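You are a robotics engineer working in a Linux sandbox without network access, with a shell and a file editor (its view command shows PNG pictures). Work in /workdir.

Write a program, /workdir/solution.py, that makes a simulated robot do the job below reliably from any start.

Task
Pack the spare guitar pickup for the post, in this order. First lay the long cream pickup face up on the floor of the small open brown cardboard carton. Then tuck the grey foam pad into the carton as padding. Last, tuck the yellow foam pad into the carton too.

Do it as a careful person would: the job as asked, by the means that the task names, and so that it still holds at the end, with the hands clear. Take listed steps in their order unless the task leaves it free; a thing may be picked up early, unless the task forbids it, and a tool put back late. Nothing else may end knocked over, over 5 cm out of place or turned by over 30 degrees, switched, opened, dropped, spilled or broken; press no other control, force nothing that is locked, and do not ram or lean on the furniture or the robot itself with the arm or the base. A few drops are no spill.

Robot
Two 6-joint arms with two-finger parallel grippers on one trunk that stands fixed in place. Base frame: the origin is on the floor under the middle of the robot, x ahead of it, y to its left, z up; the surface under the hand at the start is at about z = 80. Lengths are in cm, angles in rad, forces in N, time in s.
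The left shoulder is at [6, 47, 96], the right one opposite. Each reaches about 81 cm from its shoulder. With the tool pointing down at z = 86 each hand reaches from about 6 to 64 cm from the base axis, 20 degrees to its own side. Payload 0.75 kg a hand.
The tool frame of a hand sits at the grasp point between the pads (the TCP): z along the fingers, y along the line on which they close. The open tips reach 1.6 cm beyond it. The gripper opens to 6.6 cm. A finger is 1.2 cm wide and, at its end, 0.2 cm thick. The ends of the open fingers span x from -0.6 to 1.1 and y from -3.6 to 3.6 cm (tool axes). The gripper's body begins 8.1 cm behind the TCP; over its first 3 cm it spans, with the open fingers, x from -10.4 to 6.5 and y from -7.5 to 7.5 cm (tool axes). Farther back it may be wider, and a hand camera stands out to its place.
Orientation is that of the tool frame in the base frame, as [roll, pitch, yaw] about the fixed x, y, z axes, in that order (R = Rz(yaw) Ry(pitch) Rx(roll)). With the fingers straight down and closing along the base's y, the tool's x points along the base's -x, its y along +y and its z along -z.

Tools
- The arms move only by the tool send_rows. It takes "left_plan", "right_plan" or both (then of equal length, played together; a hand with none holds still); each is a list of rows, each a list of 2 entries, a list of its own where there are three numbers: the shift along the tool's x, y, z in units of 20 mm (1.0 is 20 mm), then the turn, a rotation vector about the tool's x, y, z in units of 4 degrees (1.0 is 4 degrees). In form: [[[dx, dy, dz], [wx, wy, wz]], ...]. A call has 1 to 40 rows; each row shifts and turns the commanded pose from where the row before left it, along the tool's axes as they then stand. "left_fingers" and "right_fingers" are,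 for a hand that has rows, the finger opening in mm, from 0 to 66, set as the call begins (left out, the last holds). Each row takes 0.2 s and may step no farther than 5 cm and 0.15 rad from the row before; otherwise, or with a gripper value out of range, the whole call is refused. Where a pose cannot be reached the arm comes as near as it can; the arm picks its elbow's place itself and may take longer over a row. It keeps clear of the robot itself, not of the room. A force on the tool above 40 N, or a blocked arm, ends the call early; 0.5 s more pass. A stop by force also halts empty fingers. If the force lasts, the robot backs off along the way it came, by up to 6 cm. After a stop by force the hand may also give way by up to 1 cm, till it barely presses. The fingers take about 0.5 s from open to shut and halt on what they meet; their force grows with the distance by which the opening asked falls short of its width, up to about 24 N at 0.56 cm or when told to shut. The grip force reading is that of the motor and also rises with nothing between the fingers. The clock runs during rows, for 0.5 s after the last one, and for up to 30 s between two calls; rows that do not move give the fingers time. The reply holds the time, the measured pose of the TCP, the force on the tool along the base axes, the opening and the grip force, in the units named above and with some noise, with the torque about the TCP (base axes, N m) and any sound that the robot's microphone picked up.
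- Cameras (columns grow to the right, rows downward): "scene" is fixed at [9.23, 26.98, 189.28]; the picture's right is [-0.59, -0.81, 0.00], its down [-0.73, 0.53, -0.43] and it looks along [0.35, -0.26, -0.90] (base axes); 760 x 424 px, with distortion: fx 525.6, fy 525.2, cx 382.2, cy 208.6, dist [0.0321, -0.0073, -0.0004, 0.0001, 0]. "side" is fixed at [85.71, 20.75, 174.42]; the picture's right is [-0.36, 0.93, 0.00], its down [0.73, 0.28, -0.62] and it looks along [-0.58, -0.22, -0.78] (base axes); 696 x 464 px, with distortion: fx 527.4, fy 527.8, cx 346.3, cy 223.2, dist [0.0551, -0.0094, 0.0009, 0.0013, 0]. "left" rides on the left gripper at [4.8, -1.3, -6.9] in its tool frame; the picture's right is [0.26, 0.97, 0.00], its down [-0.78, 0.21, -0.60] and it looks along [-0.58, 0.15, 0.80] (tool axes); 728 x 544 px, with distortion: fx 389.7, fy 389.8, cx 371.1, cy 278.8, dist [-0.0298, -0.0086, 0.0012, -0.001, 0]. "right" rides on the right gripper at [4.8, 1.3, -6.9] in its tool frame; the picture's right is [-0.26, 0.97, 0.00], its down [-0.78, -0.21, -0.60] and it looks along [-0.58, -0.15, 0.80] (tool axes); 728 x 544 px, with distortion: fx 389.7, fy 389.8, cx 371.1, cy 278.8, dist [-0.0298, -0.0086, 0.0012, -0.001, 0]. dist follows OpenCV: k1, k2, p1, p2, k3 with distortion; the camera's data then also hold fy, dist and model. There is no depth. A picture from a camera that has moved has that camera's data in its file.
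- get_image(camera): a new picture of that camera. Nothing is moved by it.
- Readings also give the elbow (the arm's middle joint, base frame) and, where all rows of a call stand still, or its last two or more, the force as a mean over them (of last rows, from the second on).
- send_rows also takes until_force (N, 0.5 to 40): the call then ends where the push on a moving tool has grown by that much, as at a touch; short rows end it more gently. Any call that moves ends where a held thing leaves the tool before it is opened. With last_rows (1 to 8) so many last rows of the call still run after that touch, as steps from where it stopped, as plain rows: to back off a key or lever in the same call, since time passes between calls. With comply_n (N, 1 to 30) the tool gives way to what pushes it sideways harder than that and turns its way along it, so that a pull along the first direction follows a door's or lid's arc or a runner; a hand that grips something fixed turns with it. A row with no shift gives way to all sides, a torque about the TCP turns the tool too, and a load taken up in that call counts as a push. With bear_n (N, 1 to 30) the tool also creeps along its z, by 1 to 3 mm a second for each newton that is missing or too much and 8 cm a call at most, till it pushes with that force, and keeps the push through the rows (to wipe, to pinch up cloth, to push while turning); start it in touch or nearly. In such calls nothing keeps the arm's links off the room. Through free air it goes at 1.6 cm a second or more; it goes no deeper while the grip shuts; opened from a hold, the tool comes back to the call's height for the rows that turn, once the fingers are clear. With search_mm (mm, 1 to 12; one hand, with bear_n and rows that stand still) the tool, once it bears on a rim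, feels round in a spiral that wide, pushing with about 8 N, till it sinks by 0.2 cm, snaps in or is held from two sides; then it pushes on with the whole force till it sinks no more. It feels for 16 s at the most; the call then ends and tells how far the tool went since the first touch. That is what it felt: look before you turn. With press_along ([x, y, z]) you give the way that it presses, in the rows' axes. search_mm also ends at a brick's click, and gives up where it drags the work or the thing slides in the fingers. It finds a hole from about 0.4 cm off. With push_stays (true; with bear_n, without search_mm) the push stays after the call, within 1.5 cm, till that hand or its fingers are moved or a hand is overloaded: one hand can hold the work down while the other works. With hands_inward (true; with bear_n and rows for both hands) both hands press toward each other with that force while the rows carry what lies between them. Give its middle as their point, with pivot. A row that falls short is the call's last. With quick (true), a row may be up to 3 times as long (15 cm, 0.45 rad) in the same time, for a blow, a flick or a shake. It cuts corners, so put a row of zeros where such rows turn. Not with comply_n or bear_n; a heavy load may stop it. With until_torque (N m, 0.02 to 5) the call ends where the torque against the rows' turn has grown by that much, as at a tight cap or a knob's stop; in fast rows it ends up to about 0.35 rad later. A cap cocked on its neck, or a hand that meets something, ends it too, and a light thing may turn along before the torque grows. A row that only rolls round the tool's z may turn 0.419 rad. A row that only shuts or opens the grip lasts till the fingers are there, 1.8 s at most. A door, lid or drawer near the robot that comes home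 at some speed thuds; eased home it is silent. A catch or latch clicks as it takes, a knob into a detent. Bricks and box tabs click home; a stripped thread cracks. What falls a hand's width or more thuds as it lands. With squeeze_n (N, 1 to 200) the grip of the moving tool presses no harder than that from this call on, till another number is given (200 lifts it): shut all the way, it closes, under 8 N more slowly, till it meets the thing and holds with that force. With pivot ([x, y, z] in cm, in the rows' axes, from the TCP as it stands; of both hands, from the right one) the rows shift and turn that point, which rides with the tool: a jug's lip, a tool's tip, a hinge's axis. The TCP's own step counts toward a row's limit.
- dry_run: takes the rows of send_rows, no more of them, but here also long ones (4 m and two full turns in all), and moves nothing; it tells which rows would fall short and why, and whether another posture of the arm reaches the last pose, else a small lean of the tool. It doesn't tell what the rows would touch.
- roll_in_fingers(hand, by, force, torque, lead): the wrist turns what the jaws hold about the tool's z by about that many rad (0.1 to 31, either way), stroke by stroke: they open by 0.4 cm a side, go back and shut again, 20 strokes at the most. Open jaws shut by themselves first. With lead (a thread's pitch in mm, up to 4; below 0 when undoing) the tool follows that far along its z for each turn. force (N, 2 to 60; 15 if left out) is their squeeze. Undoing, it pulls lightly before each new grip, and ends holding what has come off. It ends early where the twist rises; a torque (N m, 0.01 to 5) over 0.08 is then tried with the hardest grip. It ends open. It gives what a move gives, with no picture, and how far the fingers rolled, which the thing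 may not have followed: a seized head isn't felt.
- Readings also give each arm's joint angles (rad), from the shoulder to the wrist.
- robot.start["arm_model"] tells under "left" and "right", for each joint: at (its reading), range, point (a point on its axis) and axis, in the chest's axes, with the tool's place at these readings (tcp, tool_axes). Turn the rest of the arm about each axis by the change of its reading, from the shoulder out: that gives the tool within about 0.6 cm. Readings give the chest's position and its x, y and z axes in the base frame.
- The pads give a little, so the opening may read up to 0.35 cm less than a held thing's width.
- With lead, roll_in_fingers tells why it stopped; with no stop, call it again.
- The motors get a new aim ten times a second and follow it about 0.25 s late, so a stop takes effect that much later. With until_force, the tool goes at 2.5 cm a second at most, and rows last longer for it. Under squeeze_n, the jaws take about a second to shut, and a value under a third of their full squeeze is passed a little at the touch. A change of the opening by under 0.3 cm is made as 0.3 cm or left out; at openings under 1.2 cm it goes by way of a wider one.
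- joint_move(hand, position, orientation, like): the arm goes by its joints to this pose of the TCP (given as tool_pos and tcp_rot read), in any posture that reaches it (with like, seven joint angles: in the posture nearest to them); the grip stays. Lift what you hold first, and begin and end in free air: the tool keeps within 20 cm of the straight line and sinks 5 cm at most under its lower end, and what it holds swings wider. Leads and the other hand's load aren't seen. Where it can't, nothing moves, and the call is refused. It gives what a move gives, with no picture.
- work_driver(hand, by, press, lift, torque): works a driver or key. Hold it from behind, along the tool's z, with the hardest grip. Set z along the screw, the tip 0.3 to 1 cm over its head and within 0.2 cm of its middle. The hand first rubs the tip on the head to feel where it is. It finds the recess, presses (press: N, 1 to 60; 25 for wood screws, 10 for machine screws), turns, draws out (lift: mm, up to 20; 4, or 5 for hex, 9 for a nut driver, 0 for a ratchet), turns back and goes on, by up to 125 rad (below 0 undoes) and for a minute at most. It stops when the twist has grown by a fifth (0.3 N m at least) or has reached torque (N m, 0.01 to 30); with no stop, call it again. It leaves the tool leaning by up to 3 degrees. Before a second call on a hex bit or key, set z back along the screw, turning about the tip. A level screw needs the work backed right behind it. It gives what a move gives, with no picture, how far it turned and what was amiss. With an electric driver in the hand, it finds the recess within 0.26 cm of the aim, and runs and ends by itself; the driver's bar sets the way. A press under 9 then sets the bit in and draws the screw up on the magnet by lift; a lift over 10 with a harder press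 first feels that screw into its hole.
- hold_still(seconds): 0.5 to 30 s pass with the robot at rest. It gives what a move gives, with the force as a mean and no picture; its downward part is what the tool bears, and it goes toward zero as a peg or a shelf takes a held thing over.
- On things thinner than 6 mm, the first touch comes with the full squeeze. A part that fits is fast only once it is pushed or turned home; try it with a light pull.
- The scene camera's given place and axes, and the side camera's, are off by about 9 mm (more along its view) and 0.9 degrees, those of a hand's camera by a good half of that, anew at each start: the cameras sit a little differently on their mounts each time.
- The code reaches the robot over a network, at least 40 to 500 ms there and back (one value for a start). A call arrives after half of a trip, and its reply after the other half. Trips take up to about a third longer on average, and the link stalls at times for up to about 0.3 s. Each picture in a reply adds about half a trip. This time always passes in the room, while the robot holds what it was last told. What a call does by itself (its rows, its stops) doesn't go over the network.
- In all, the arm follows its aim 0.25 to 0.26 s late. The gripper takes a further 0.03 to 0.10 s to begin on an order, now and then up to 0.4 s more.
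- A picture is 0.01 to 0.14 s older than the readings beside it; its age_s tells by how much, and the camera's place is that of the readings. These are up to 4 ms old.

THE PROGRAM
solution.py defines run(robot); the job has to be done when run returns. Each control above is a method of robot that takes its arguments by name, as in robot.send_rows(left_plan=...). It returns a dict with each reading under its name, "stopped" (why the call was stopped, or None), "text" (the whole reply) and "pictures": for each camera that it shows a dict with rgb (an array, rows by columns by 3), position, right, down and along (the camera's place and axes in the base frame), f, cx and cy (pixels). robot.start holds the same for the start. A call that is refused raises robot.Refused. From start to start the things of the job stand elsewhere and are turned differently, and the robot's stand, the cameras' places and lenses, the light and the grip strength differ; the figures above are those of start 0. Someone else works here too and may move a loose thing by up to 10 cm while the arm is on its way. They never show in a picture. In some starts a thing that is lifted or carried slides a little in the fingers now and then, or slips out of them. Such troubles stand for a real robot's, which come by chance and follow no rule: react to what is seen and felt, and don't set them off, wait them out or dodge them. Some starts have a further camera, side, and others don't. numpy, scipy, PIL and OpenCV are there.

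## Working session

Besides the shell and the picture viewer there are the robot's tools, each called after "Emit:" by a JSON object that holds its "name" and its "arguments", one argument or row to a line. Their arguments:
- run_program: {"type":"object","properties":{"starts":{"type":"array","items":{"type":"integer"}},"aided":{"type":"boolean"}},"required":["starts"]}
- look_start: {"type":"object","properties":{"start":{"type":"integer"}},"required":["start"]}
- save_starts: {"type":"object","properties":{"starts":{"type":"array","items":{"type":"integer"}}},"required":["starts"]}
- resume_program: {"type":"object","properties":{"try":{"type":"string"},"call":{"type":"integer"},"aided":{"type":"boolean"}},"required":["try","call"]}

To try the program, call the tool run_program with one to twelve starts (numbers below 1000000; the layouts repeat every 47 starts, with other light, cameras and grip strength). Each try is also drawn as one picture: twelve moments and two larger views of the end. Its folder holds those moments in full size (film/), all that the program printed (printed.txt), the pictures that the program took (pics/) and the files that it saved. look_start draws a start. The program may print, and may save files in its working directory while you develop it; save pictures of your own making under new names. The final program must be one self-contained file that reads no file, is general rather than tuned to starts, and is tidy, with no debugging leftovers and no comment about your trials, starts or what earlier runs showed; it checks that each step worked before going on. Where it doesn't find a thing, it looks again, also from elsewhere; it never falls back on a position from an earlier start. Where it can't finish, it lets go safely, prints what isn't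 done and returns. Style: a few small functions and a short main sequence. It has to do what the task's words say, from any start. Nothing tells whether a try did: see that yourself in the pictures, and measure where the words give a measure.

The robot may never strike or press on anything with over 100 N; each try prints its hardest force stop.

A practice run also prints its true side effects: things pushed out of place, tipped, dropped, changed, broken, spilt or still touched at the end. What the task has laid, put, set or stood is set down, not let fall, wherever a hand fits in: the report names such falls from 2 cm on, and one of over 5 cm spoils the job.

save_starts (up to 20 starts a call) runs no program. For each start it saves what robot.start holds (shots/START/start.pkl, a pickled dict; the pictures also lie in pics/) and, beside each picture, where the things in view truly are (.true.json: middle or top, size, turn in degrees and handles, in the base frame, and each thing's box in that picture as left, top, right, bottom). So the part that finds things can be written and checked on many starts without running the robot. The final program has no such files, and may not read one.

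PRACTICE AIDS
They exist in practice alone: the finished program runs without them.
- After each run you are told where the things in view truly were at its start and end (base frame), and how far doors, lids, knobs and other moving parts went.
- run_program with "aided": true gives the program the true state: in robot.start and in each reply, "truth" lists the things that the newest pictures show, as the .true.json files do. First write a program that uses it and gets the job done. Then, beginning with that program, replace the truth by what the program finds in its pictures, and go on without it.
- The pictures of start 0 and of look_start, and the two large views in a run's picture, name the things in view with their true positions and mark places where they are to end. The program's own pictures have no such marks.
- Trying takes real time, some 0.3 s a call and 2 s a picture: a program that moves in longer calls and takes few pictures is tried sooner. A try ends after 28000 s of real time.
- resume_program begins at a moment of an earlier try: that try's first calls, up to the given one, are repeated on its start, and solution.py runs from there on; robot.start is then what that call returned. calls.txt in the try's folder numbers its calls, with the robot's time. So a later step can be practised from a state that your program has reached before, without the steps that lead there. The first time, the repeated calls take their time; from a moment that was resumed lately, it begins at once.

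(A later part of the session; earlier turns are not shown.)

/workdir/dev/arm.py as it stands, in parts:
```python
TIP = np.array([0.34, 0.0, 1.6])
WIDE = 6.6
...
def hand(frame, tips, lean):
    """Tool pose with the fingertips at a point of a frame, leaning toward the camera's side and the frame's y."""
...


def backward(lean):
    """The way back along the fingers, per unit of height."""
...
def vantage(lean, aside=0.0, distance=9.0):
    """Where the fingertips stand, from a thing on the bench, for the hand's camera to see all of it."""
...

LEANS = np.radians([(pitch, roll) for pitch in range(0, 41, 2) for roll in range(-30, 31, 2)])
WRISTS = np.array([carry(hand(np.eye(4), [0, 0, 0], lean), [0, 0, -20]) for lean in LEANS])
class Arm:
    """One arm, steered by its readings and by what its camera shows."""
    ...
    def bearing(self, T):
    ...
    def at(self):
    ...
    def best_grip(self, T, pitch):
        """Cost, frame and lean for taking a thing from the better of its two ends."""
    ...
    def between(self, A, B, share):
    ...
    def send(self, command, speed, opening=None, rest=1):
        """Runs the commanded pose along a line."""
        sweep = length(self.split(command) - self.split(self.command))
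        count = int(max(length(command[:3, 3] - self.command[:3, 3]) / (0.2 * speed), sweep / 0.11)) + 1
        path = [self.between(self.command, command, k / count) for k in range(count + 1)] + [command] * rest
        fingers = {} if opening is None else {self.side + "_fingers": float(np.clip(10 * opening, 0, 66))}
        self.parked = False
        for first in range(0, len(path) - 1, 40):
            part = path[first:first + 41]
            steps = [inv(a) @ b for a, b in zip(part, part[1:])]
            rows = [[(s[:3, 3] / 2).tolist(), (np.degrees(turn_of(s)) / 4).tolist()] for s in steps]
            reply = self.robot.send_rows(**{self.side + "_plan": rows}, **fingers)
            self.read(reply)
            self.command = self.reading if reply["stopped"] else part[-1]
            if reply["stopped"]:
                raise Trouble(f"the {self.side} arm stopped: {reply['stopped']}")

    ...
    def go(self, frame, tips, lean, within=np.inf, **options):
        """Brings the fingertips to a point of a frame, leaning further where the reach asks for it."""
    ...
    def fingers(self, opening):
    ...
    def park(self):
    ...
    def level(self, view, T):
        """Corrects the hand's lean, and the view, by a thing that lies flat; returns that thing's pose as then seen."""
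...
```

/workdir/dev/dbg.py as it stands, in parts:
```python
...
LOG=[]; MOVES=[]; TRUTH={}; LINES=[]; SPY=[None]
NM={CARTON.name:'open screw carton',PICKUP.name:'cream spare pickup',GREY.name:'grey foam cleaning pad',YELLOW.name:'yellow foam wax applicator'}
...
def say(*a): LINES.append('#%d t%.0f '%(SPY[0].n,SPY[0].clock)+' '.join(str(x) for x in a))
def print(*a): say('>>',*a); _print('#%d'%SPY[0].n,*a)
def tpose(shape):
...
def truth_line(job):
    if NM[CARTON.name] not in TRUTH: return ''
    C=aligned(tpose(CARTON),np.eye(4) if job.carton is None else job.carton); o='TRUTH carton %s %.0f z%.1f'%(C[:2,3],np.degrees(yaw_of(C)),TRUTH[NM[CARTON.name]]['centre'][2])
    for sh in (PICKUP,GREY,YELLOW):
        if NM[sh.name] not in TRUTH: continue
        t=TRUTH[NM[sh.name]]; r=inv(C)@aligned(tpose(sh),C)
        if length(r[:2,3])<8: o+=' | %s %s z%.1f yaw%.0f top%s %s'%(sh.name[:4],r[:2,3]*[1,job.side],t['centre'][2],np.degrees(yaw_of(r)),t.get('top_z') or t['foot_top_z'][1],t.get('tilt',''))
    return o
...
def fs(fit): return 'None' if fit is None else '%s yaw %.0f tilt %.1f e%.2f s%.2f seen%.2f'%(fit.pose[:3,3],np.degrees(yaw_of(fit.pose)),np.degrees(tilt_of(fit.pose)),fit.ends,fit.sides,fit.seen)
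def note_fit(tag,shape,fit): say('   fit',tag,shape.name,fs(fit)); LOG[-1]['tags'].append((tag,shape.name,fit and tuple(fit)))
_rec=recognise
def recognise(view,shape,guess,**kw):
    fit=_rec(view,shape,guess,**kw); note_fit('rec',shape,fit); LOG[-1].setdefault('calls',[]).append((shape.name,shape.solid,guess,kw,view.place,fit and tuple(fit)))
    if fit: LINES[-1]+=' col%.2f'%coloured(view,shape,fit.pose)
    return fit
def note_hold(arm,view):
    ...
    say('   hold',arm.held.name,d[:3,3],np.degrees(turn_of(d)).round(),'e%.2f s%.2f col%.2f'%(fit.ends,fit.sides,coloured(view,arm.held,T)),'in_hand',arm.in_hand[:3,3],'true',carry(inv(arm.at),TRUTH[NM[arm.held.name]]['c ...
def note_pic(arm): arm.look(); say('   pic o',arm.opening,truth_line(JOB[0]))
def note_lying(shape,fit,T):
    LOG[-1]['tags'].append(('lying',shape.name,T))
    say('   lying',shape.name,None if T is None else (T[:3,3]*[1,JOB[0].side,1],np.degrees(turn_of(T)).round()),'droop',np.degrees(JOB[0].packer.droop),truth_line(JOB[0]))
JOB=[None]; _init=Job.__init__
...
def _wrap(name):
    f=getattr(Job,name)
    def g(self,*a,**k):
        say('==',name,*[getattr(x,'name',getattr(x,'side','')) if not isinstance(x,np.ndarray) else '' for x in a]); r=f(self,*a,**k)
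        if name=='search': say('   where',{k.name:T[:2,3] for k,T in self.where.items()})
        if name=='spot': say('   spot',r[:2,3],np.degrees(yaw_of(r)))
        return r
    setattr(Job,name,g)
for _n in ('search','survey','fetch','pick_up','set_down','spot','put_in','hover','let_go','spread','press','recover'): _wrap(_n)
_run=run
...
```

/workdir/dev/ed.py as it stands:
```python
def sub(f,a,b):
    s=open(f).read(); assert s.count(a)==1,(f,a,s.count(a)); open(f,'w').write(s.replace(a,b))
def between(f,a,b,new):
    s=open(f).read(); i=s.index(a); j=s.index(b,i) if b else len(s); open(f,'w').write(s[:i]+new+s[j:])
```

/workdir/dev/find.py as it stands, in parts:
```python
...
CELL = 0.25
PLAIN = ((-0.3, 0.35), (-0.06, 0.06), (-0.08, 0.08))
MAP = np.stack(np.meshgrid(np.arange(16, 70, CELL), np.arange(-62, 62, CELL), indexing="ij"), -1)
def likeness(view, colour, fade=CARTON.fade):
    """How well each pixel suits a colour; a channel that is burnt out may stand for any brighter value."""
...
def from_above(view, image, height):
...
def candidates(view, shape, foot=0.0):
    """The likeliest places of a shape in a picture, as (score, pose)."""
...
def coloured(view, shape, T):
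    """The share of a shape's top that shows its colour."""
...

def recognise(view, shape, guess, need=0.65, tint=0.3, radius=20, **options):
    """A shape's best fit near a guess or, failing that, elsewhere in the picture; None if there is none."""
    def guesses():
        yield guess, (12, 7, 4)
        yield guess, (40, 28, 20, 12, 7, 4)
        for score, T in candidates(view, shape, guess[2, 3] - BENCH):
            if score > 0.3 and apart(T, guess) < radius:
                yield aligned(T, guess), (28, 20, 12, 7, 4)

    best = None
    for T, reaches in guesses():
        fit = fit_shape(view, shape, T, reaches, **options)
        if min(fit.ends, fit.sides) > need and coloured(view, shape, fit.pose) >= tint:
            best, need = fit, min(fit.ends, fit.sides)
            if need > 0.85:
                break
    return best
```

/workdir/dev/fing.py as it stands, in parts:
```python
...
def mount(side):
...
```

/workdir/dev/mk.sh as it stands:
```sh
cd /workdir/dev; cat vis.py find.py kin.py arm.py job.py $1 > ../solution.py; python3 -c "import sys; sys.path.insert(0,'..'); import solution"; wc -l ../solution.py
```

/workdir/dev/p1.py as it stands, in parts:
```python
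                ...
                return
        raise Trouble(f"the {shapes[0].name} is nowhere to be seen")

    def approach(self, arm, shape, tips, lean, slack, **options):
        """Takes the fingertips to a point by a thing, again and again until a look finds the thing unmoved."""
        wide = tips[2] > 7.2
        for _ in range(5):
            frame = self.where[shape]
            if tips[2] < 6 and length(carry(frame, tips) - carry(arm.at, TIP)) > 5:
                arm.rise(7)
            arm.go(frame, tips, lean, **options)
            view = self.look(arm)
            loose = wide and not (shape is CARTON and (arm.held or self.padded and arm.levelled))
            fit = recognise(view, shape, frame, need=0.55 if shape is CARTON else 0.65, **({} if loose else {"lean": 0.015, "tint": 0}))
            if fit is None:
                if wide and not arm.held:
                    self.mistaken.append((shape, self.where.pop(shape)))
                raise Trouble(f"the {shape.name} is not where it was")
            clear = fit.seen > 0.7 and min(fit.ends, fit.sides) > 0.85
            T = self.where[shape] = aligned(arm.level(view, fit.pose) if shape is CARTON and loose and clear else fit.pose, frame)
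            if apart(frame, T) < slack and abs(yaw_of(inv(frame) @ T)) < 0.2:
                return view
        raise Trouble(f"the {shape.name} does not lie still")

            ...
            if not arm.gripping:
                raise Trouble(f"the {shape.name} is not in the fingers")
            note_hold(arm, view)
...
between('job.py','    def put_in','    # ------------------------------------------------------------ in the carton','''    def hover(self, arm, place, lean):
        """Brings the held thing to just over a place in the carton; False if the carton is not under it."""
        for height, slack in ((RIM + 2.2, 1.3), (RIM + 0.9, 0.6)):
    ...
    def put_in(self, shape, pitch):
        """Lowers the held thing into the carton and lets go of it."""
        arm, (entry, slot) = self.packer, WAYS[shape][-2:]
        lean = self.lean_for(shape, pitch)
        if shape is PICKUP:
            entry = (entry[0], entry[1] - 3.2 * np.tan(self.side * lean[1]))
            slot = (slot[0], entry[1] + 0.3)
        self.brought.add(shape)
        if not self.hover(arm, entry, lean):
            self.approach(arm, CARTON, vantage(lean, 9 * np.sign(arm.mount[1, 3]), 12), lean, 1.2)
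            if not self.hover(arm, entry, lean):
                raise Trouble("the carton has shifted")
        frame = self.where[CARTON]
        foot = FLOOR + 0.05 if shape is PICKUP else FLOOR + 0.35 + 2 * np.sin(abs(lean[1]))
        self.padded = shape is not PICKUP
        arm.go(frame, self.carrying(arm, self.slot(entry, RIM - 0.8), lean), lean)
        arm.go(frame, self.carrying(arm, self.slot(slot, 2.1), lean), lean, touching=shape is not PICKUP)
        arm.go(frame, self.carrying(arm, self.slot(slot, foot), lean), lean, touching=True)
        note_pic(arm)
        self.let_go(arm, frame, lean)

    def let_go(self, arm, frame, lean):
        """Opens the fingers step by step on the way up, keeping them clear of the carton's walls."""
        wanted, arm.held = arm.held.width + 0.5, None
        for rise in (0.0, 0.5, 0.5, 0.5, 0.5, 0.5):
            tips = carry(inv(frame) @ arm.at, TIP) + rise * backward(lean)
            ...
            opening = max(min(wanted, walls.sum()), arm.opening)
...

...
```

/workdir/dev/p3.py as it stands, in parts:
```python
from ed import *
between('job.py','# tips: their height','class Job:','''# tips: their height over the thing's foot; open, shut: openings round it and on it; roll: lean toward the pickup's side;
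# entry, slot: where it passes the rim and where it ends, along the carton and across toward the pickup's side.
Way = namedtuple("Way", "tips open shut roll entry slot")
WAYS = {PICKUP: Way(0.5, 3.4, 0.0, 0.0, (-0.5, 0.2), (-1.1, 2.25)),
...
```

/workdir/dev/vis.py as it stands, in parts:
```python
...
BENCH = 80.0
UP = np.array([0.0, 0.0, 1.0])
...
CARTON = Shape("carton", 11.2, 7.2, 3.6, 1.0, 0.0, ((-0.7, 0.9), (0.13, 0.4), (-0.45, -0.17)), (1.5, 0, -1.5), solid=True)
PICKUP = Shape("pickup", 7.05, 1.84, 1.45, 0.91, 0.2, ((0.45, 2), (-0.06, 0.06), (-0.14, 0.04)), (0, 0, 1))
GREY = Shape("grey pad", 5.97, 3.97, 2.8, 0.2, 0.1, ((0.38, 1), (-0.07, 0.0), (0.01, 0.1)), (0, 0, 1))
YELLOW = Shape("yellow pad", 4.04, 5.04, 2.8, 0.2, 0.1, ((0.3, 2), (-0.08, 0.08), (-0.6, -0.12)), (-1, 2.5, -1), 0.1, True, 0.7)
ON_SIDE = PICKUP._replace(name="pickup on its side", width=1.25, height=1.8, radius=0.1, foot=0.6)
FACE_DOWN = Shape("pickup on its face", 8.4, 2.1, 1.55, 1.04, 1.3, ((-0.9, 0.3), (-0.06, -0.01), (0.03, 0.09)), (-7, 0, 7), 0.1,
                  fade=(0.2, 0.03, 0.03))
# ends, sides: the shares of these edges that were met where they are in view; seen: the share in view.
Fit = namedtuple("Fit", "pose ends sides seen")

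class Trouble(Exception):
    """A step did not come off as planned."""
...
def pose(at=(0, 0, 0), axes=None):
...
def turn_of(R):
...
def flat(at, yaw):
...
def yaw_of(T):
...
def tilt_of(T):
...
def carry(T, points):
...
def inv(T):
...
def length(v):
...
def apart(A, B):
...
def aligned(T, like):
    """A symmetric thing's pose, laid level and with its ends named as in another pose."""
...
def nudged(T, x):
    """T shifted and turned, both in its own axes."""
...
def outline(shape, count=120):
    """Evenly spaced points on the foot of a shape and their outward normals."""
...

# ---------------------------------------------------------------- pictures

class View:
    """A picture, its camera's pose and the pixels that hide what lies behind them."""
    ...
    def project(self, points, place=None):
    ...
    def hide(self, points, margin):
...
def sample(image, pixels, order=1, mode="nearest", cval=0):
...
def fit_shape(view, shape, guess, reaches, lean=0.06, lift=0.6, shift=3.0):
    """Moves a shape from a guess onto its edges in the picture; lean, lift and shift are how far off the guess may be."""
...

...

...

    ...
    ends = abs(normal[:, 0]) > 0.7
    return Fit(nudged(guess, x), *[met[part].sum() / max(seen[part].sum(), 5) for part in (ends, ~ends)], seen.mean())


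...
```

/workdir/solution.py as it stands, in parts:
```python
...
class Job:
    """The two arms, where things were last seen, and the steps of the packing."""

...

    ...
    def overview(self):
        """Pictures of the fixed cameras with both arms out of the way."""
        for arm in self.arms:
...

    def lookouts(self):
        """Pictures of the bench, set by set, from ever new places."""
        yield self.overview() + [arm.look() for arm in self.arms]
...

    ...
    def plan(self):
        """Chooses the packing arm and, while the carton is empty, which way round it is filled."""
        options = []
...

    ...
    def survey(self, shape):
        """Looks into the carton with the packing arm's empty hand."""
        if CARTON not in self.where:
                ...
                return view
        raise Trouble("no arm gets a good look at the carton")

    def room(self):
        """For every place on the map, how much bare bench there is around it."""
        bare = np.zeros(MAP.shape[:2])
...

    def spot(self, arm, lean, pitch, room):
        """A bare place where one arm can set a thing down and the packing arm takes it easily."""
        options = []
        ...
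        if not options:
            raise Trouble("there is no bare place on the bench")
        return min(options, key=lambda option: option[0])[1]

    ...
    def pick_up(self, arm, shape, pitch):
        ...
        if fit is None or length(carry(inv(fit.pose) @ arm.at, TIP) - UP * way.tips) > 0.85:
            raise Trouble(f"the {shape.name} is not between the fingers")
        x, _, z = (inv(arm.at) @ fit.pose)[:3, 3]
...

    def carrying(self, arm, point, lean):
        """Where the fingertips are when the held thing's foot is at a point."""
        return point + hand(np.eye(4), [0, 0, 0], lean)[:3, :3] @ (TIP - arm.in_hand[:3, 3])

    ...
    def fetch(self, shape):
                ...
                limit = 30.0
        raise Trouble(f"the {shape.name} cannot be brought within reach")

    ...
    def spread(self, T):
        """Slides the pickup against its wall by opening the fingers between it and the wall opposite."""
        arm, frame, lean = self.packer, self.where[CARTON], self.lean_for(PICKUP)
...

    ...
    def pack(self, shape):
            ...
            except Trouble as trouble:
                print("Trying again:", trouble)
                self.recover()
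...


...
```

View /tmp/m1.png

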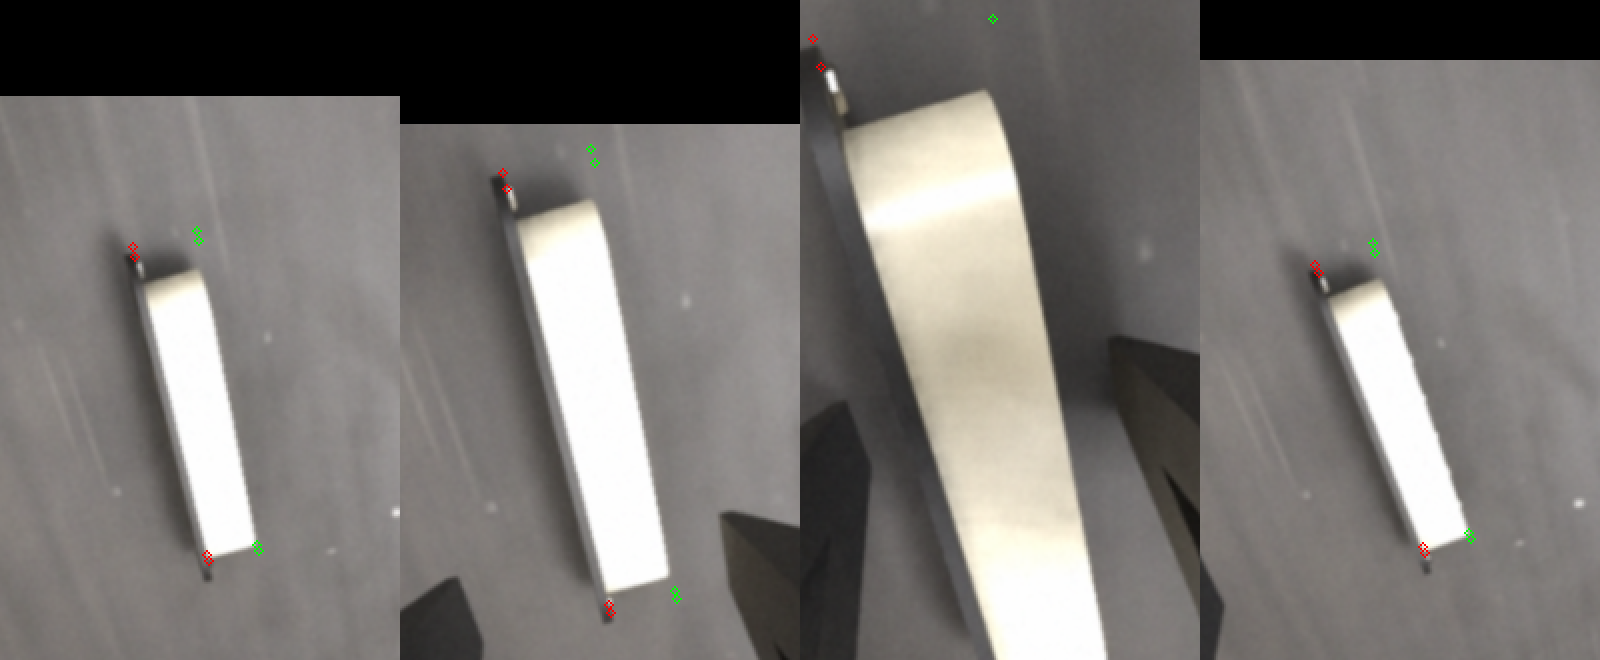

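```bash
cd /workdir/dev; cat > job.py <<'E'


# ---------------------------------------------------------------- the job

FLOOR, RIM, INSIDE = 0.4, 3.6, 6.6
FLARE = 0.39

# tips: their height over the thing's foot; open, shut: openings round it and on it; roll: lean toward the pickup's side;
# entry, slot: where it passes the rim and where it ends, along the carton and across toward the pickup's side.
Way = namedtuple("Way", "tips open shut roll entry slot", defaults=[0.0, None, None])
WAYS = {PICKUP: Way(0.5, 3.4, 1.5, 0.0, (-0.5, 0.2), (-1.1, 2.25)),
        GREY: Way(1.7, 5.5, 3.0, 0.0, (-1.7, -0.5), (-2.3, -0.9)),
        YELLOW: Way(1.8, 6.6, 3.6, 0.25, (3.0, -0.5), (3.2, -1.0)),
        ON_SIDE: Way(1.2, 3.4, 1.2),
        FACE_DOWN: Way(0.6, 3.7, 1.5)}
ORDER = (PICKUP, GREY, YELLOW)
TUCKS = ((2.7, -0.5), (2.3, -0.3), (2.0, -0.4), (2.9, -0.5), (2.4, 0.1))


class Job:
    """The two arms, where things were last seen, and the steps of the packing."""

    def __init__(self, robot):
        self.robot = robot
        self.arms = [Arm(robot, side) for side in ("left", "right")]
        self.packer, self.side = self.arms[0], 1
        self.where, self.last, self.form = {}, {}, {shape: shape for shape in (CARTON, *ORDER)}
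        self.mistaken, self.handled, self.packed = [], set(), []

    # ------------------------------------------------------------ looking

    def overview(self):
        """Pictures of the fixed cameras with both arms out of the way."""
        for arm in self.arms:
            arm.park()
        cameras = [name for name in ("scene", "side") if name in self.robot.start["pictures"]]
        return [View(self.robot.get_image(camera=name)["pictures"][name]) for name in cameras]

    def lookouts(self):
        """Pictures of the bench, set by set, from ever new places."""
        yield self.overview() + [arm.look() for arm in self.arms]
        for y in (22, 42, 6):
            views = []
            for arm in self.arms:
                arm.go(flat([36, y * np.sign(arm.chain.shoulder[1]), BENCH], 0), [0, 0, 20], (0, 0))
                views.append(arm.look())
                arm.park()
            yield views

    def forms(self, shape):
        """The ways in which a thing may lie."""
        return (PICKUP, ON_SIDE, FACE_DOWN) if shape is PICKUP and shape in self.handled else (shape,)

    def credit(self, shape, T):
        """What speaks for a place (the thing was near it) and against it (it was ruled out, or is taken)."""
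        near = shape in self.last and apart(T, self.last[shape]) < 14
        ruled_out = sum(other is shape and apart(T, place) < 4 for other, place in self.mistaken)
        taken = any(apart(T, place) < 4 for other, place in self.last.items() if other is not shape and other in self.where)
        return 0.3 * (near - ruled_out - taken)

    def search(self, shapes):
        """Finds roughly where things lie."""
        for views in self.lookouts():
            for shape in shapes:
                found = [(score + self.credit(shape, T), T) for view in views for form in self.forms(shape)[::2]
                         for score, T in candidates(view, form) if score > 0.3]
                score, T = max(found, key=lambda one: one[0], default=(0, None))
                if score > 0.5:
                    self.where[shape] = aligned(T, self.last.get(shape, T))
            shapes = [shape for shape in shapes if shape not in self.where]
            if not shapes:
                return
        raise Trouble(f"the {shapes[0].name} is nowhere to be seen")

    def approach(self, arm, shape, tips, lean, slack, **options):
        """Takes the fingertips to a point by a thing, again and again until a look finds the thing unmoved."""
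        wide = tips[2] > 8
        for _ in range(5):
            frame = self.where[shape]
            if tips[2] < 6 and length(carry(frame, tips) - carry(arm.at, TIP)) > 5:
                arm.rise(7)
            arm.go(frame, tips, lean, **options)
            view = self.look(arm)
            loose = wide and not (shape is CARTON and (arm.held or GREY in self.handled and arm.levelled))
            bounds = dict(need=0.55 if shape is CARTON else 0.65, **({} if loose else {"lean": 0.015, "tint": 0}))
            fit = recognise(view, self.forms(shape) if wide else [self.form[shape]], frame, **bounds)
            if fit is None:
                if wide and not arm.held:
                    self.mistaken.append((shape, self.where.pop(shape)))
                raise Trouble(f"the {shape.name} is not where it was")
            clear = shape is CARTON and loose and fit.seen > 0.7 and min(fit.ends, fit.sides) > 0.85
            T = self.where[shape] = self.last[shape] = aligned(arm.level(view, fit.pose) if clear else fit.pose, frame)
            self.form[shape] = fit.shape
            if apart(frame, T) < slack and abs(yaw_of(inv(frame) @ T)) < 0.2:
                return view
        raise Trouble(f"the {shape.name} does not lie still")

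    def look(self, arm):
        """A picture from a hand, with what it holds checked and blanked out."""
        view, shape = arm.look(), arm.held
        if shape:
            if not arm.gripping:
                raise Trouble(f"the {shape.name} is not in the fingers")
            note_hold(arm, view)
            fit = fit_shape(view, shape, arm.at @ arm.in_hand, (30, 20, 12, 7, 4), lean=0.15, lift=1.0, shift=1.0)
            if self.form[shape] is PICKUP and min(fit.ends, fit.sides) > 0.8:
                arm.in_hand[:3, 3] = (inv(arm.at) @ fit.pose)[:3, 3] * [1, 0, 1]
            ring = outline(shape._replace(length=shape.length + (1.4 if shape is PICKUP else 0.4)), 24)[0]
            view.hide(carry(arm.at @ arm.in_hand, np.vstack([ring, ring + UP * shape.height])), 6)
        return view

    # ------------------------------------------------------------ planning

    def use(self, arm):
        for other in self.arms:
            if other is not arm:
                other.park()

    def slot(self, place, height):
        return np.array([place[0], self.side * place[1], height])

    def plan(self):
        """Chooses the packing arm and, while the carton is empty, which way round it is filled."""
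        options = []
        for arm in self.arms:
            for yaw in (0,) if self.packed else (0, np.pi):
                frame = self.where[CARTON] @ flat([0, 0, 0], yaw)
                cost = np.mean([arm.lean(frame, [u, 0, 7])[0] for u in (-2, 3)])
                cost += 0.02 * sum(min(arm.best_grip(self.where[s], 0)[0], 10) for s in ORDER if s in self.where)
                options.append((cost if arm is self.packer and not yaw else 1.1 * cost + 0.1, arm, frame))
        _, self.packer, self.where[CARTON] = min(options, key=lambda option: option[0])
        if not self.packed:
            self.side = 1 if carry(inv(self.where[CARTON]), self.packer.chain.shoulder)[1] > 0 else -1

    def lean_for(self, shape, pitch=0.0, roll=0.0):
        return self.packer.lean(self.where[CARTON], self.slot(WAYS[shape].entry, 7), (pitch, self.side * roll))[1]

    def survey(self, shape):
        """Looks into the carton with the packing arm's empty hand."""
        if CARTON not in self.where:
            self.search([CARTON])
        for _ in range(3):
            self.plan()
            arm, frame = self.packer, self.where[CARTON]
            self.use(arm)
            lean = self.lean_for(shape)
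            view = self.approach(arm, CARTON, vantage(lean), lean, 1.2, opening=WIDE)
            self.plan()
            if self.packer is arm and abs(yaw_of(inv(frame) @ self.where[CARTON])) < 1.5:
                return view
        raise Trouble("no arm gets a good look at the carton")

    def room(self):
        """For every place on the map, how much bare bench there is around it."""
        bare = np.zeros(MAP.shape[:2])
        for view in self.overview():
            _, T = candidates(view, CARTON)[0]
            if apart(T, self.where[CARTON]) < 5:
                view.place[:2, 3] += self.where[CARTON][:2, 3] - T[:2, 3]
            plain = cv2.medianBlur(from_above(view, likeness(view, PLAIN), 0), 5) > 0.5
            bare += np.where(plain, 1, -2) * (from_above(view, np.ones(view.hidden.shape), 0) > 0.5)
        return cv2.distanceTransform((bare > 0).astype(np.uint8), cv2.DIST_L2, 5) * CELL

    def spot(self, arm, lean, pitch, room):
        """A bare place where one arm can set a thing down and the packing arm takes it easily."""
        options = []
        for place, free in zip(MAP[::6, ::6].reshape(-1, 2), room[::6, ::6].ravel()):
            if free > 3.5 and 25 < place[0] < 50 and apart(flat([*place, 0], 0), pose(arm.chain.shoulder)) < 64:
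                for turned in (-0.6, 0, 0.6, np.pi - 0.6, np.pi, np.pi + 0.6):
                    T = flat([*place, BENCH], self.packer.bearing(pose([*place, 0])) + turned)
                    cost = 4 * arm.lean(T, [0, 0, 3], lean)[0] + self.packer.best_grip(T, pitch)[0]
                    options.append((cost + 0.6 * max(7 - free, 0) ** 2 + 0.01 * apart(T, arm.at), T))
        if not options:
            raise Trouble("there is no bare place on the bench")
        return min(options, key=lambda option: option[0])[1]

    # ------------------------------------------------------------ handling

    def line_up(self, arm, shape, pitch):
        """Brings the open fingers to just over a thing that has been seen from near; returns the last view and the lean."""
        way = WAYS[self.form[shape]]
        _, lean, self.where[shape] = arm.best_grip(self.where[shape], pitch)
        self.approach(arm, shape, UP * way.tips + backward(lean) * (7 - way.tips), lean, 0.9)
        return self.approach(arm, shape, UP * way.tips + backward(lean) * (4.3 - way.tips), lean, 0.6, opening=way.open), lean

    def lift(self, arm, shape, foot, lean):
        """Shuts the fingers on a thing whose foot is at a point of the tool frame, and lifts it clear."""
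        arm.held, arm.in_hand = shape, pose(foot * [1, 0, 1], hand(np.eye(4), [0, 0, 0], (lean[0], 0))[:3, :3].T)
        arm.taken = self.where[shape], lean
        self.handled.add(shape)
        arm.fingers(WAYS[self.form[shape]].shut)
        note_hold(arm, arm.look())
        arm.rise(WAYS[shape].tips + 5.5)
        self.look(arm)

    def pick_up(self, arm, shape, pitch):
        """Takes a thing that lies upright; returns the pitch of the grip."""
        tips, lean = UP * WAYS[shape].tips, self.line_up(arm, shape, pitch)[1]
        arm.go(self.where[shape], tips, lean, within=0.45)
        fit = recognise(arm.look(), [shape], self.where[shape], need=0.4, tint=0, radius=0, lean=0.015)
        if fit is None or length(carry(inv(fit.pose) @ arm.at, TIP) - tips) > 0.85:
            raise Trouble(f"the {shape.name} is not between the fingers")
        self.lift(arm, shape, (inv(arm.at) @ fit.pose)[:3, 3], lean)
        return lean[0]

    def carrying(self, arm, point, lean):
        """Where the fingertips are when the held thing's foot is at a point."""
        return point + hand(np.eye(4), [0, 0, 0], lean)[:3, :3] @ (TIP - arm.in_hand[:3, 3])

    def set_down(self, arm, T, lean):
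        """Sets the held thing on the bench and draws the fingers off it, toward the side to which they lean."""
        shape = arm.held
        for height in (5.5, 1.2, -0.1):
            arm.go(T, self.carrying(arm, UP * height, lean), lean, touching=height < 1)
        arm.held, self.where[shape] = None, T
        arm.fingers(WAYS[shape].open)
        note_pic(arm)
        if abs(lean[1]) > 0.5:
            arm.go(T, [0, 2.2 * np.sign(lean[1]), 2.0], lean, touching=True)
        arm.rise(8)

    def roll_over(self, arm, pitch, room):
        """Gives the tipped pickup a quarter turn toward its base: takes it leaning one way, sets it down leaning the other."""
        view, lean = self.line_up(arm, PICKUP, 0)
        frame, form = self.where[PICKUP], self.form[PICKUP]
        side = base_side(view, frame) if form is ON_SIDE else -np.sign(carry(inv(frame), arm.chain.shoulder)[1])
        lean = arm.lean(frame, UP * 3, (lean[0], -0.44 * side * (apart(frame, self.where[CARTON]) > 6)))[1]
        arm.go(frame, UP * 3.2, lean)
        arm.go(frame, UP * WAYS[form].tips, lean, within=0.45)
        self.lift(arm, PICKUP, TIP + UP, lean)
        lean = (lean[0], 0.7 * side)
        self.set_down(arm, self.spot(arm, lean, pitch, room), lean)
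        self.form[PICKUP] = PICKUP

    def fetch(self, shape):
        """Gets a thing into the packing hand, by way of another place on the bench if it lies badly for that hand."""
        pitch, limit = self.lean_for(shape)[0], 2.0
        for _ in range(9):
            if shape not in self.where:
                self.search([shape])
            costs = {arm: arm.best_grip(self.where[shape], pitch if arm is self.packer else 0)[0] for arm in self.arms}
            direct = costs[self.packer] < limit and self.form[shape] is shape
            arm = self.packer if direct else min(costs, key=costs.get)
            room = None if direct else self.room()
            self.use(arm)
            _, lean, self.where[shape] = arm.best_grip(self.where[shape], pitch if direct else 0)
            self.approach(arm, shape, vantage(lean), lean, 2.0, opening=WIDE)
            if direct:
                if self.form[shape] is shape and arm.best_grip(self.where[shape], pitch)[0] < limit + 2:
                    return self.pick_up(arm, shape, pitch)
            elif self.form[shape] is not shape:
                self.roll_over(arm, pitch, room)
            else:
                lean, limit = (self.pick_up(arm, shape, 0), 0), 30.0
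                self.set_down(arm, self.spot(arm, lean, pitch, room), lean)
        raise Trouble(f"the {shape.name} cannot be brought within reach")

    def hover(self, arm, place, lean):
        """Brings the held thing to just over a place in the carton; False if the carton is not under it."""
        for height, slack in ((RIM + 2.2, 1.3), (RIM + 0.9, 0.6)):
            frame = self.where[CARTON]
            arm.go(frame, self.carrying(arm, self.slot(place, height), lean), lean, within=height - RIM - 0.3)
            fit = fit_shape(self.look(arm), CARTON, frame, (28, 20, 12, 7, 4), lean=0.02, lift=0.3, shift=0.4)
            note_fit("hover", CARTON, fit)
            if fit.sides < 0.6 or apart(fit.pose, frame) > slack:
                return False
            self.where[CARTON] = aligned(fit.pose, frame)
        return True

    def put_in(self, shape, pitch):
        """Lowers the held thing into the carton and lets go of it."""
        arm, (roll, entry, slot) = self.packer, WAYS[shape][-3:]
        lean = self.lean_for(shape, pitch, roll)
        if shape is PICKUP:
            entry = (entry[0], entry[1] - 3.2 * np.tan(self.side * lean[1]))
            slot = (slot[0], entry[1] + 0.3)
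        if not self.hover(arm, entry, lean):
            self.approach(arm, CARTON, vantage(lean, 9 * np.sign(arm.mount[1, 3]), 12), lean, 1.2)
            if not self.hover(arm, entry, lean):
                raise Trouble("the carton has shifted")
        frame = self.where[CARTON]
        foot = FLOOR + (0.05 if shape is PICKUP else 0.2 + shape.width / 2 * np.sin(abs(lean[1])))
        arm.go(frame, self.carrying(arm, self.slot(entry, RIM - 0.9), lean), lean)
        arm.go(frame, self.carrying(arm, self.slot(slot, 2.25), lean), lean, touching=shape is not PICKUP)
        arm.go(frame, self.carrying(arm, self.slot(slot, foot), lean), lean, touching=True)
        note_pic(arm)
        self.let_go(arm, frame, lean)
        del self.where[shape]

    def let_go(self, arm, frame, lean):
        """Opens the fingers step by step on the way up, keeping them clear of the carton's walls."""
        wanted, arm.held = arm.held.width + 0.5, None
        start, rolls = carry(inv(frame) @ arm.at, TIP), np.array([-1, 1]) * lean[1]
        for rise in np.arange(0, 3.1, 0.6):
            tips = start + rise * backward(lean)
            walls = INSIDE / 2 - 0.25 - np.tan(FLARE + rolls) * (RIM - tips[2] + wanted / 2 * np.sin(rolls)).clip(0)
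            opening = max(min(wanted, walls.sum()), arm.opening)
            tips[1] = np.clip(tips[1], min(opening / 2 - walls[0], 0), max(walls[1] - opening / 2, 0))
            arm.go(frame, tips, lean, opening=opening, touching=True)
            note_pic(arm)
            if arm.opening > wanted - 0.4:
                break
            if arm.opening < opening - 0.15:
                arm.fingers(arm.opening - 0.35)
        arm.go(frame, tips + (6 - tips[2]) * backward(lean), lean, touching=True)

    # ------------------------------------------------------------ in the carton

    def lying(self, view, shape):
        """A thing's fit in the carton's frame, or None if it is not in there as it should be."""
        frame = self.where[CARTON]
        guess = frame @ pose(self.slot(WAYS[shape].slot, FLOOR))
        bounds = dict(radius=3, lean=0.2, shift=0.7) if shape is YELLOW else dict(radius=8, lean=0.1)
        fit = recognise(view, [form._replace(solid=False) for form in self.forms(shape)], guess, need=0.4, lift=0.8, **bounds)
        note_lying(shape, fit, fit and inv(frame) @ fit.pose)
        if fit is None or fit.shape.name != shape.name:
            return None
        T = inv(frame) @ fit.pose
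        fallen = shape is PICKUP and (tilt_of(T) > 0.35 or abs(T[2, 3] - FLOOR) > 1.3)
        return None if fallen or abs(T[0, 3]) > 4.5 or abs(T[1, 3]) > 2.8 else fit._replace(pose=T)

    def settled(self, shape, fit):
        """Whether the pickup lies by its wall, or a pad level and under the rim."""
        if shape is PICKUP:
            return self.side * fit.pose[1, 3] > WAYS[shape].slot[1] - 0.3
        top = carry(fit.pose, outline(shape)[0] + UP * shape.height)[:, 2].max()
        return top < RIM + 0.9 and abs(fit.pose[2, 1]) < 0.12 and fit.ends > 0.75

    def spread(self, T):
        """Slides the pickup against its wall by opening the fingers between it and the wall opposite."""
        arm, frame, lean = self.packer, self.where[CARTON], self.lean_for(PICKUP)
        roll = self.side * lean[1]
        height, drop = 1.0 + abs(np.sin(roll)), 1.5 * np.sin(roll)
        behind = 0.2 + (RIM - height - drop) * max(np.tan(FLARE - roll), 0) / np.cos(lean[0])
        ahead = 0.2 + (FLOOR + PICKUP.height - height + drop) * np.tan(FLARE + roll) / np.cos(lean[0])
        low, high = behind - INSIDE / 2, WAYS[PICKUP].slot[1] - PICKUP.width / 2 - ahead
        start = (T[0, 3] + 0.7 + np.tan(lean[0]), min(self.side * T[1, 3] - PICKUP.width / 2 - ahead - 0.4, (low + high) / 2))
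        arm.go(frame, self.slot(start, 4.5), lean, opening=0)
        arm.go(frame, self.slot(start, height), lean, within=0.6)
        arm.go(frame, self.slot((start[0], (low + high) / 2), height), lean, touching=True)
        arm.fingers((high - low) / np.cos(roll) + 0.15)
        note_pic(arm)
        arm.fingers(1.4)
        arm.rise(7)

    def press(self, shape, T, count):
        """Tucks a pad down with both fingertips level, by the end of the pickup and toward its higher side."""
        place = self.slot(TUCKS[count], 0) if shape is YELLOW else T[:3, 3] * [1, 1, 0]
        if count or shape is not YELLOW:
            place[1] = np.clip(place[1] + 3 * T[2, 1], -1.2, 1.2)
        arm, frame = self.packer, self.where[CARTON] @ pose(place)
        if arm.lean(frame, UP * 6.5)[1][1]:
            frame = flat(frame[:3, 3], arm.bearing(frame))
        lean = arm.lean(frame, UP * 6.5)[1]
        for height in (6.5, 4.5, 1.5):
            arm.go(frame, UP * height, lean, opening=2.4, touching=height < 2)
        note_pic(arm)
        arm.rise(7)

    # ------------------------------------------------------------ the steps

    def recover(self):
        """Sets down what a hand still holds, notes where a lost thing fell and lifts the hands."""
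        for arm in self.arms:
            if arm.held and arm.gripping:
                arm.rise(8)
                self.set_down(arm, *arm.taken)
            elif arm.held:
                self.where[arm.held] = self.last[arm.held] = flat([*arm.at[:2, 3], BENCH], yaw_of(arm.at @ arm.in_hand))
                arm.held = None
            if not arm.parked:
                arm.rise(8)

    def attempt(self, step, tries):
        """Repeats a step until it reports that it is done, tidying up after each trouble."""
        troubled = False
        for _ in range(tries):
            try:
                if troubled:
                    self.recover()
                troubled = False
                if step():
                    return True
            except Trouble as trouble:
                print("Trying again:", trouble)
                troubled = True
        return False

    def pack(self, shape):
        """Gets one thing into its place in the carton, whatever state earlier attempts left; False if it is not in."""
        nudges = []

        def step():
            view = self.survey(shape)
            fit = self.lying(view, shape) if shape in self.handled else None
            if fit is None:
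                return self.put_in(shape, self.fetch(shape))
            if shape not in self.packed:
                self.packed.append(shape)
            if self.settled(shape, fit):
                return True
            if len(nudges) == (2 if shape is PICKUP else len(TUCKS)):
                print(f"The {shape.name} is in the carton but does not settle fully.")
                return True
            nudges.append(fit)
            return self.spread(fit.pose) if shape is PICKUP else self.press(shape, fit.pose, len(nudges) - 1)

        return self.attempt(step, 14)

    def withdraw(self):
        self.recover()
        for arm in self.arms:
            arm.park()
        return True


def run(robot):
    job = Job(robot)
    job.attempt(lambda: job.search([CARTON, *ORDER]), 1)
    for number, shape in enumerate(ORDER):
        if not job.pack(shape):
            print("Not done, still to go into the carton:", ", ".join(left.name for left in ORDER[number:]))
            break
    job.attempt(job.withdraw, 3)
E
python3 - <<'E'
from ed import *
sub('vis.py','Fit = namedtuple("Fit", "pose ends sides seen")','Fit = namedtuple("Fit", "shape pose ends sides seen")')
sub('vis.py','return Fit(nudged(guess, x), *[met','return Fit(shape, nudged(guess, x), *[met')
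between('find.py','def recognise',None,'''def recognise(view, shapes, guess, need=0.65, tint=0.3, radius=20, **options):
    """The best fit of one of the shapes near a guess or, failing that, elsewhere in the picture; None if there is none."""
    def guesses():
        for shape in shapes:
            yield shape, guess, (12, 7, 4)
            yield shape, guess, (40, 28, 20, 12, 7, 4)
            for score, T in candidates(view, shape, guess[2, 3] - BENCH):
                if score > 0.3 and apart(T, guess) < radius:
                    yield shape, aligned(T, guess), (28, 20, 12, 7, 4)

    best = None
    for shape, T, reaches in guesses():
        fit = fit_shape(view, shape, T, reaches, **options)
        if min(fit.ends, fit.sides) > need and fit.seen > 0.3 and coloured(view, shape, fit.pose) >= tint:
            best, need = fit, min(fit.ends, fit.sides)
            if need > 0.85:
                break
    return best


def base_side(view, T):
    """The side, along its y, on which the dark base plate juts from the ends of a pickup that lies on its side."""
    darkest = cv2.erode(view.rgb.max(2), np.ones((7, 7)))
    ears = np.array([[x, 0.7, 1.15] for x in (-4.0, -3.8, 3.9, 4.1)])
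    return min((1, -1), key=lambda side: sample(darkest, view.project(carry(T, ears * [1, side, 1]))).mean())
''')
sub('arm.py','for roll in range(-30, 31, 2)','for roll in range(-40, 41, 2)')
sub('arm.py','''            reply = self.robot.send_rows(**{self.side + "_plan": rows}, **fingers)
''','''            try:
                reply = self.robot.send_rows(**{self.side + "_plan": rows}, **fingers)
            except self.robot.Refused as refusal:
                raise Trouble(f"the {self.side} arm's move was refused: {refusal}") from refusal
''')
sub('dbg.py',"C=aligned(tpose(CARTON),np.eye(4) if job.carton is None else job.carton)","C=aligned(tpose(CARTON),job.where.get(CARTON,job.last.get(CARTON,np.eye(4))))")
sub('dbg.py',"""def recognise(view,shape,guess,**kw):
    fit=_rec(view,shape,guess,**kw); note_fit('rec',shape,fit); LOG[-1].setdefault('calls',[]).append((shape.name,shape.solid,guess,kw,view.place,fit and tuple(fit)))""","""def recognise(view,shapes,guess,**kw):
    fit=_rec(view,shapes,guess,**kw); shape=fit.shape if fit else shapes[0]; note_fit('rec',shape,fit); LOG[-1].setdefault('calls',[]).append(([s.name for s in shapes],shape.solid,guess,kw,view.place,fit and tuple(fit)[1:]))""")
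sub('dbg.py',"append((tag,shape.name,fit and tuple(fit)))","append((tag,shape.name,fit and tuple(fit)[1:]))")
sub('dbg.py',"'press','recover')","'press','recover','roll_over')")
sub('dbg.py',"def note_pic(arm): arm.look(); say('   pic o',arm.opening,truth_line(JOB[0]))","def note_pic(arm): arm.look(); say('   pic o',arm.opening,truth_line(JOB[0]),'' if JOB[0].packed else [TRUTH.get(NM['pickup'],{}).get(k) for k in ('centre','tilt')])")
sub('dbg.py',"(T[:3,3]*[1,JOB[0].side,1],np.degrees(turn_of(T)).round())","(T[:3,3]*[1,JOB[0].side,1],np.degrees(T[2,:2]*[1,JOB[0].side]).round())")
sub('dbg.py',"    setattr(Job,name,g)","    setattr(Job,name,g)")
E
grep -n "Trouble" arm.py; sh mk.sh dbg.py
```

```text
100:                raise Trouble(f"the {self.side} arm's move was refused: {refusal}") from refusal
104:                raise Trouble(f"the {self.side} arm stopped: {reply['stopped']}")
127:            raise Trouble(f"the {self.side} arm cannot reach far enough")
1033 ../solution.py
```

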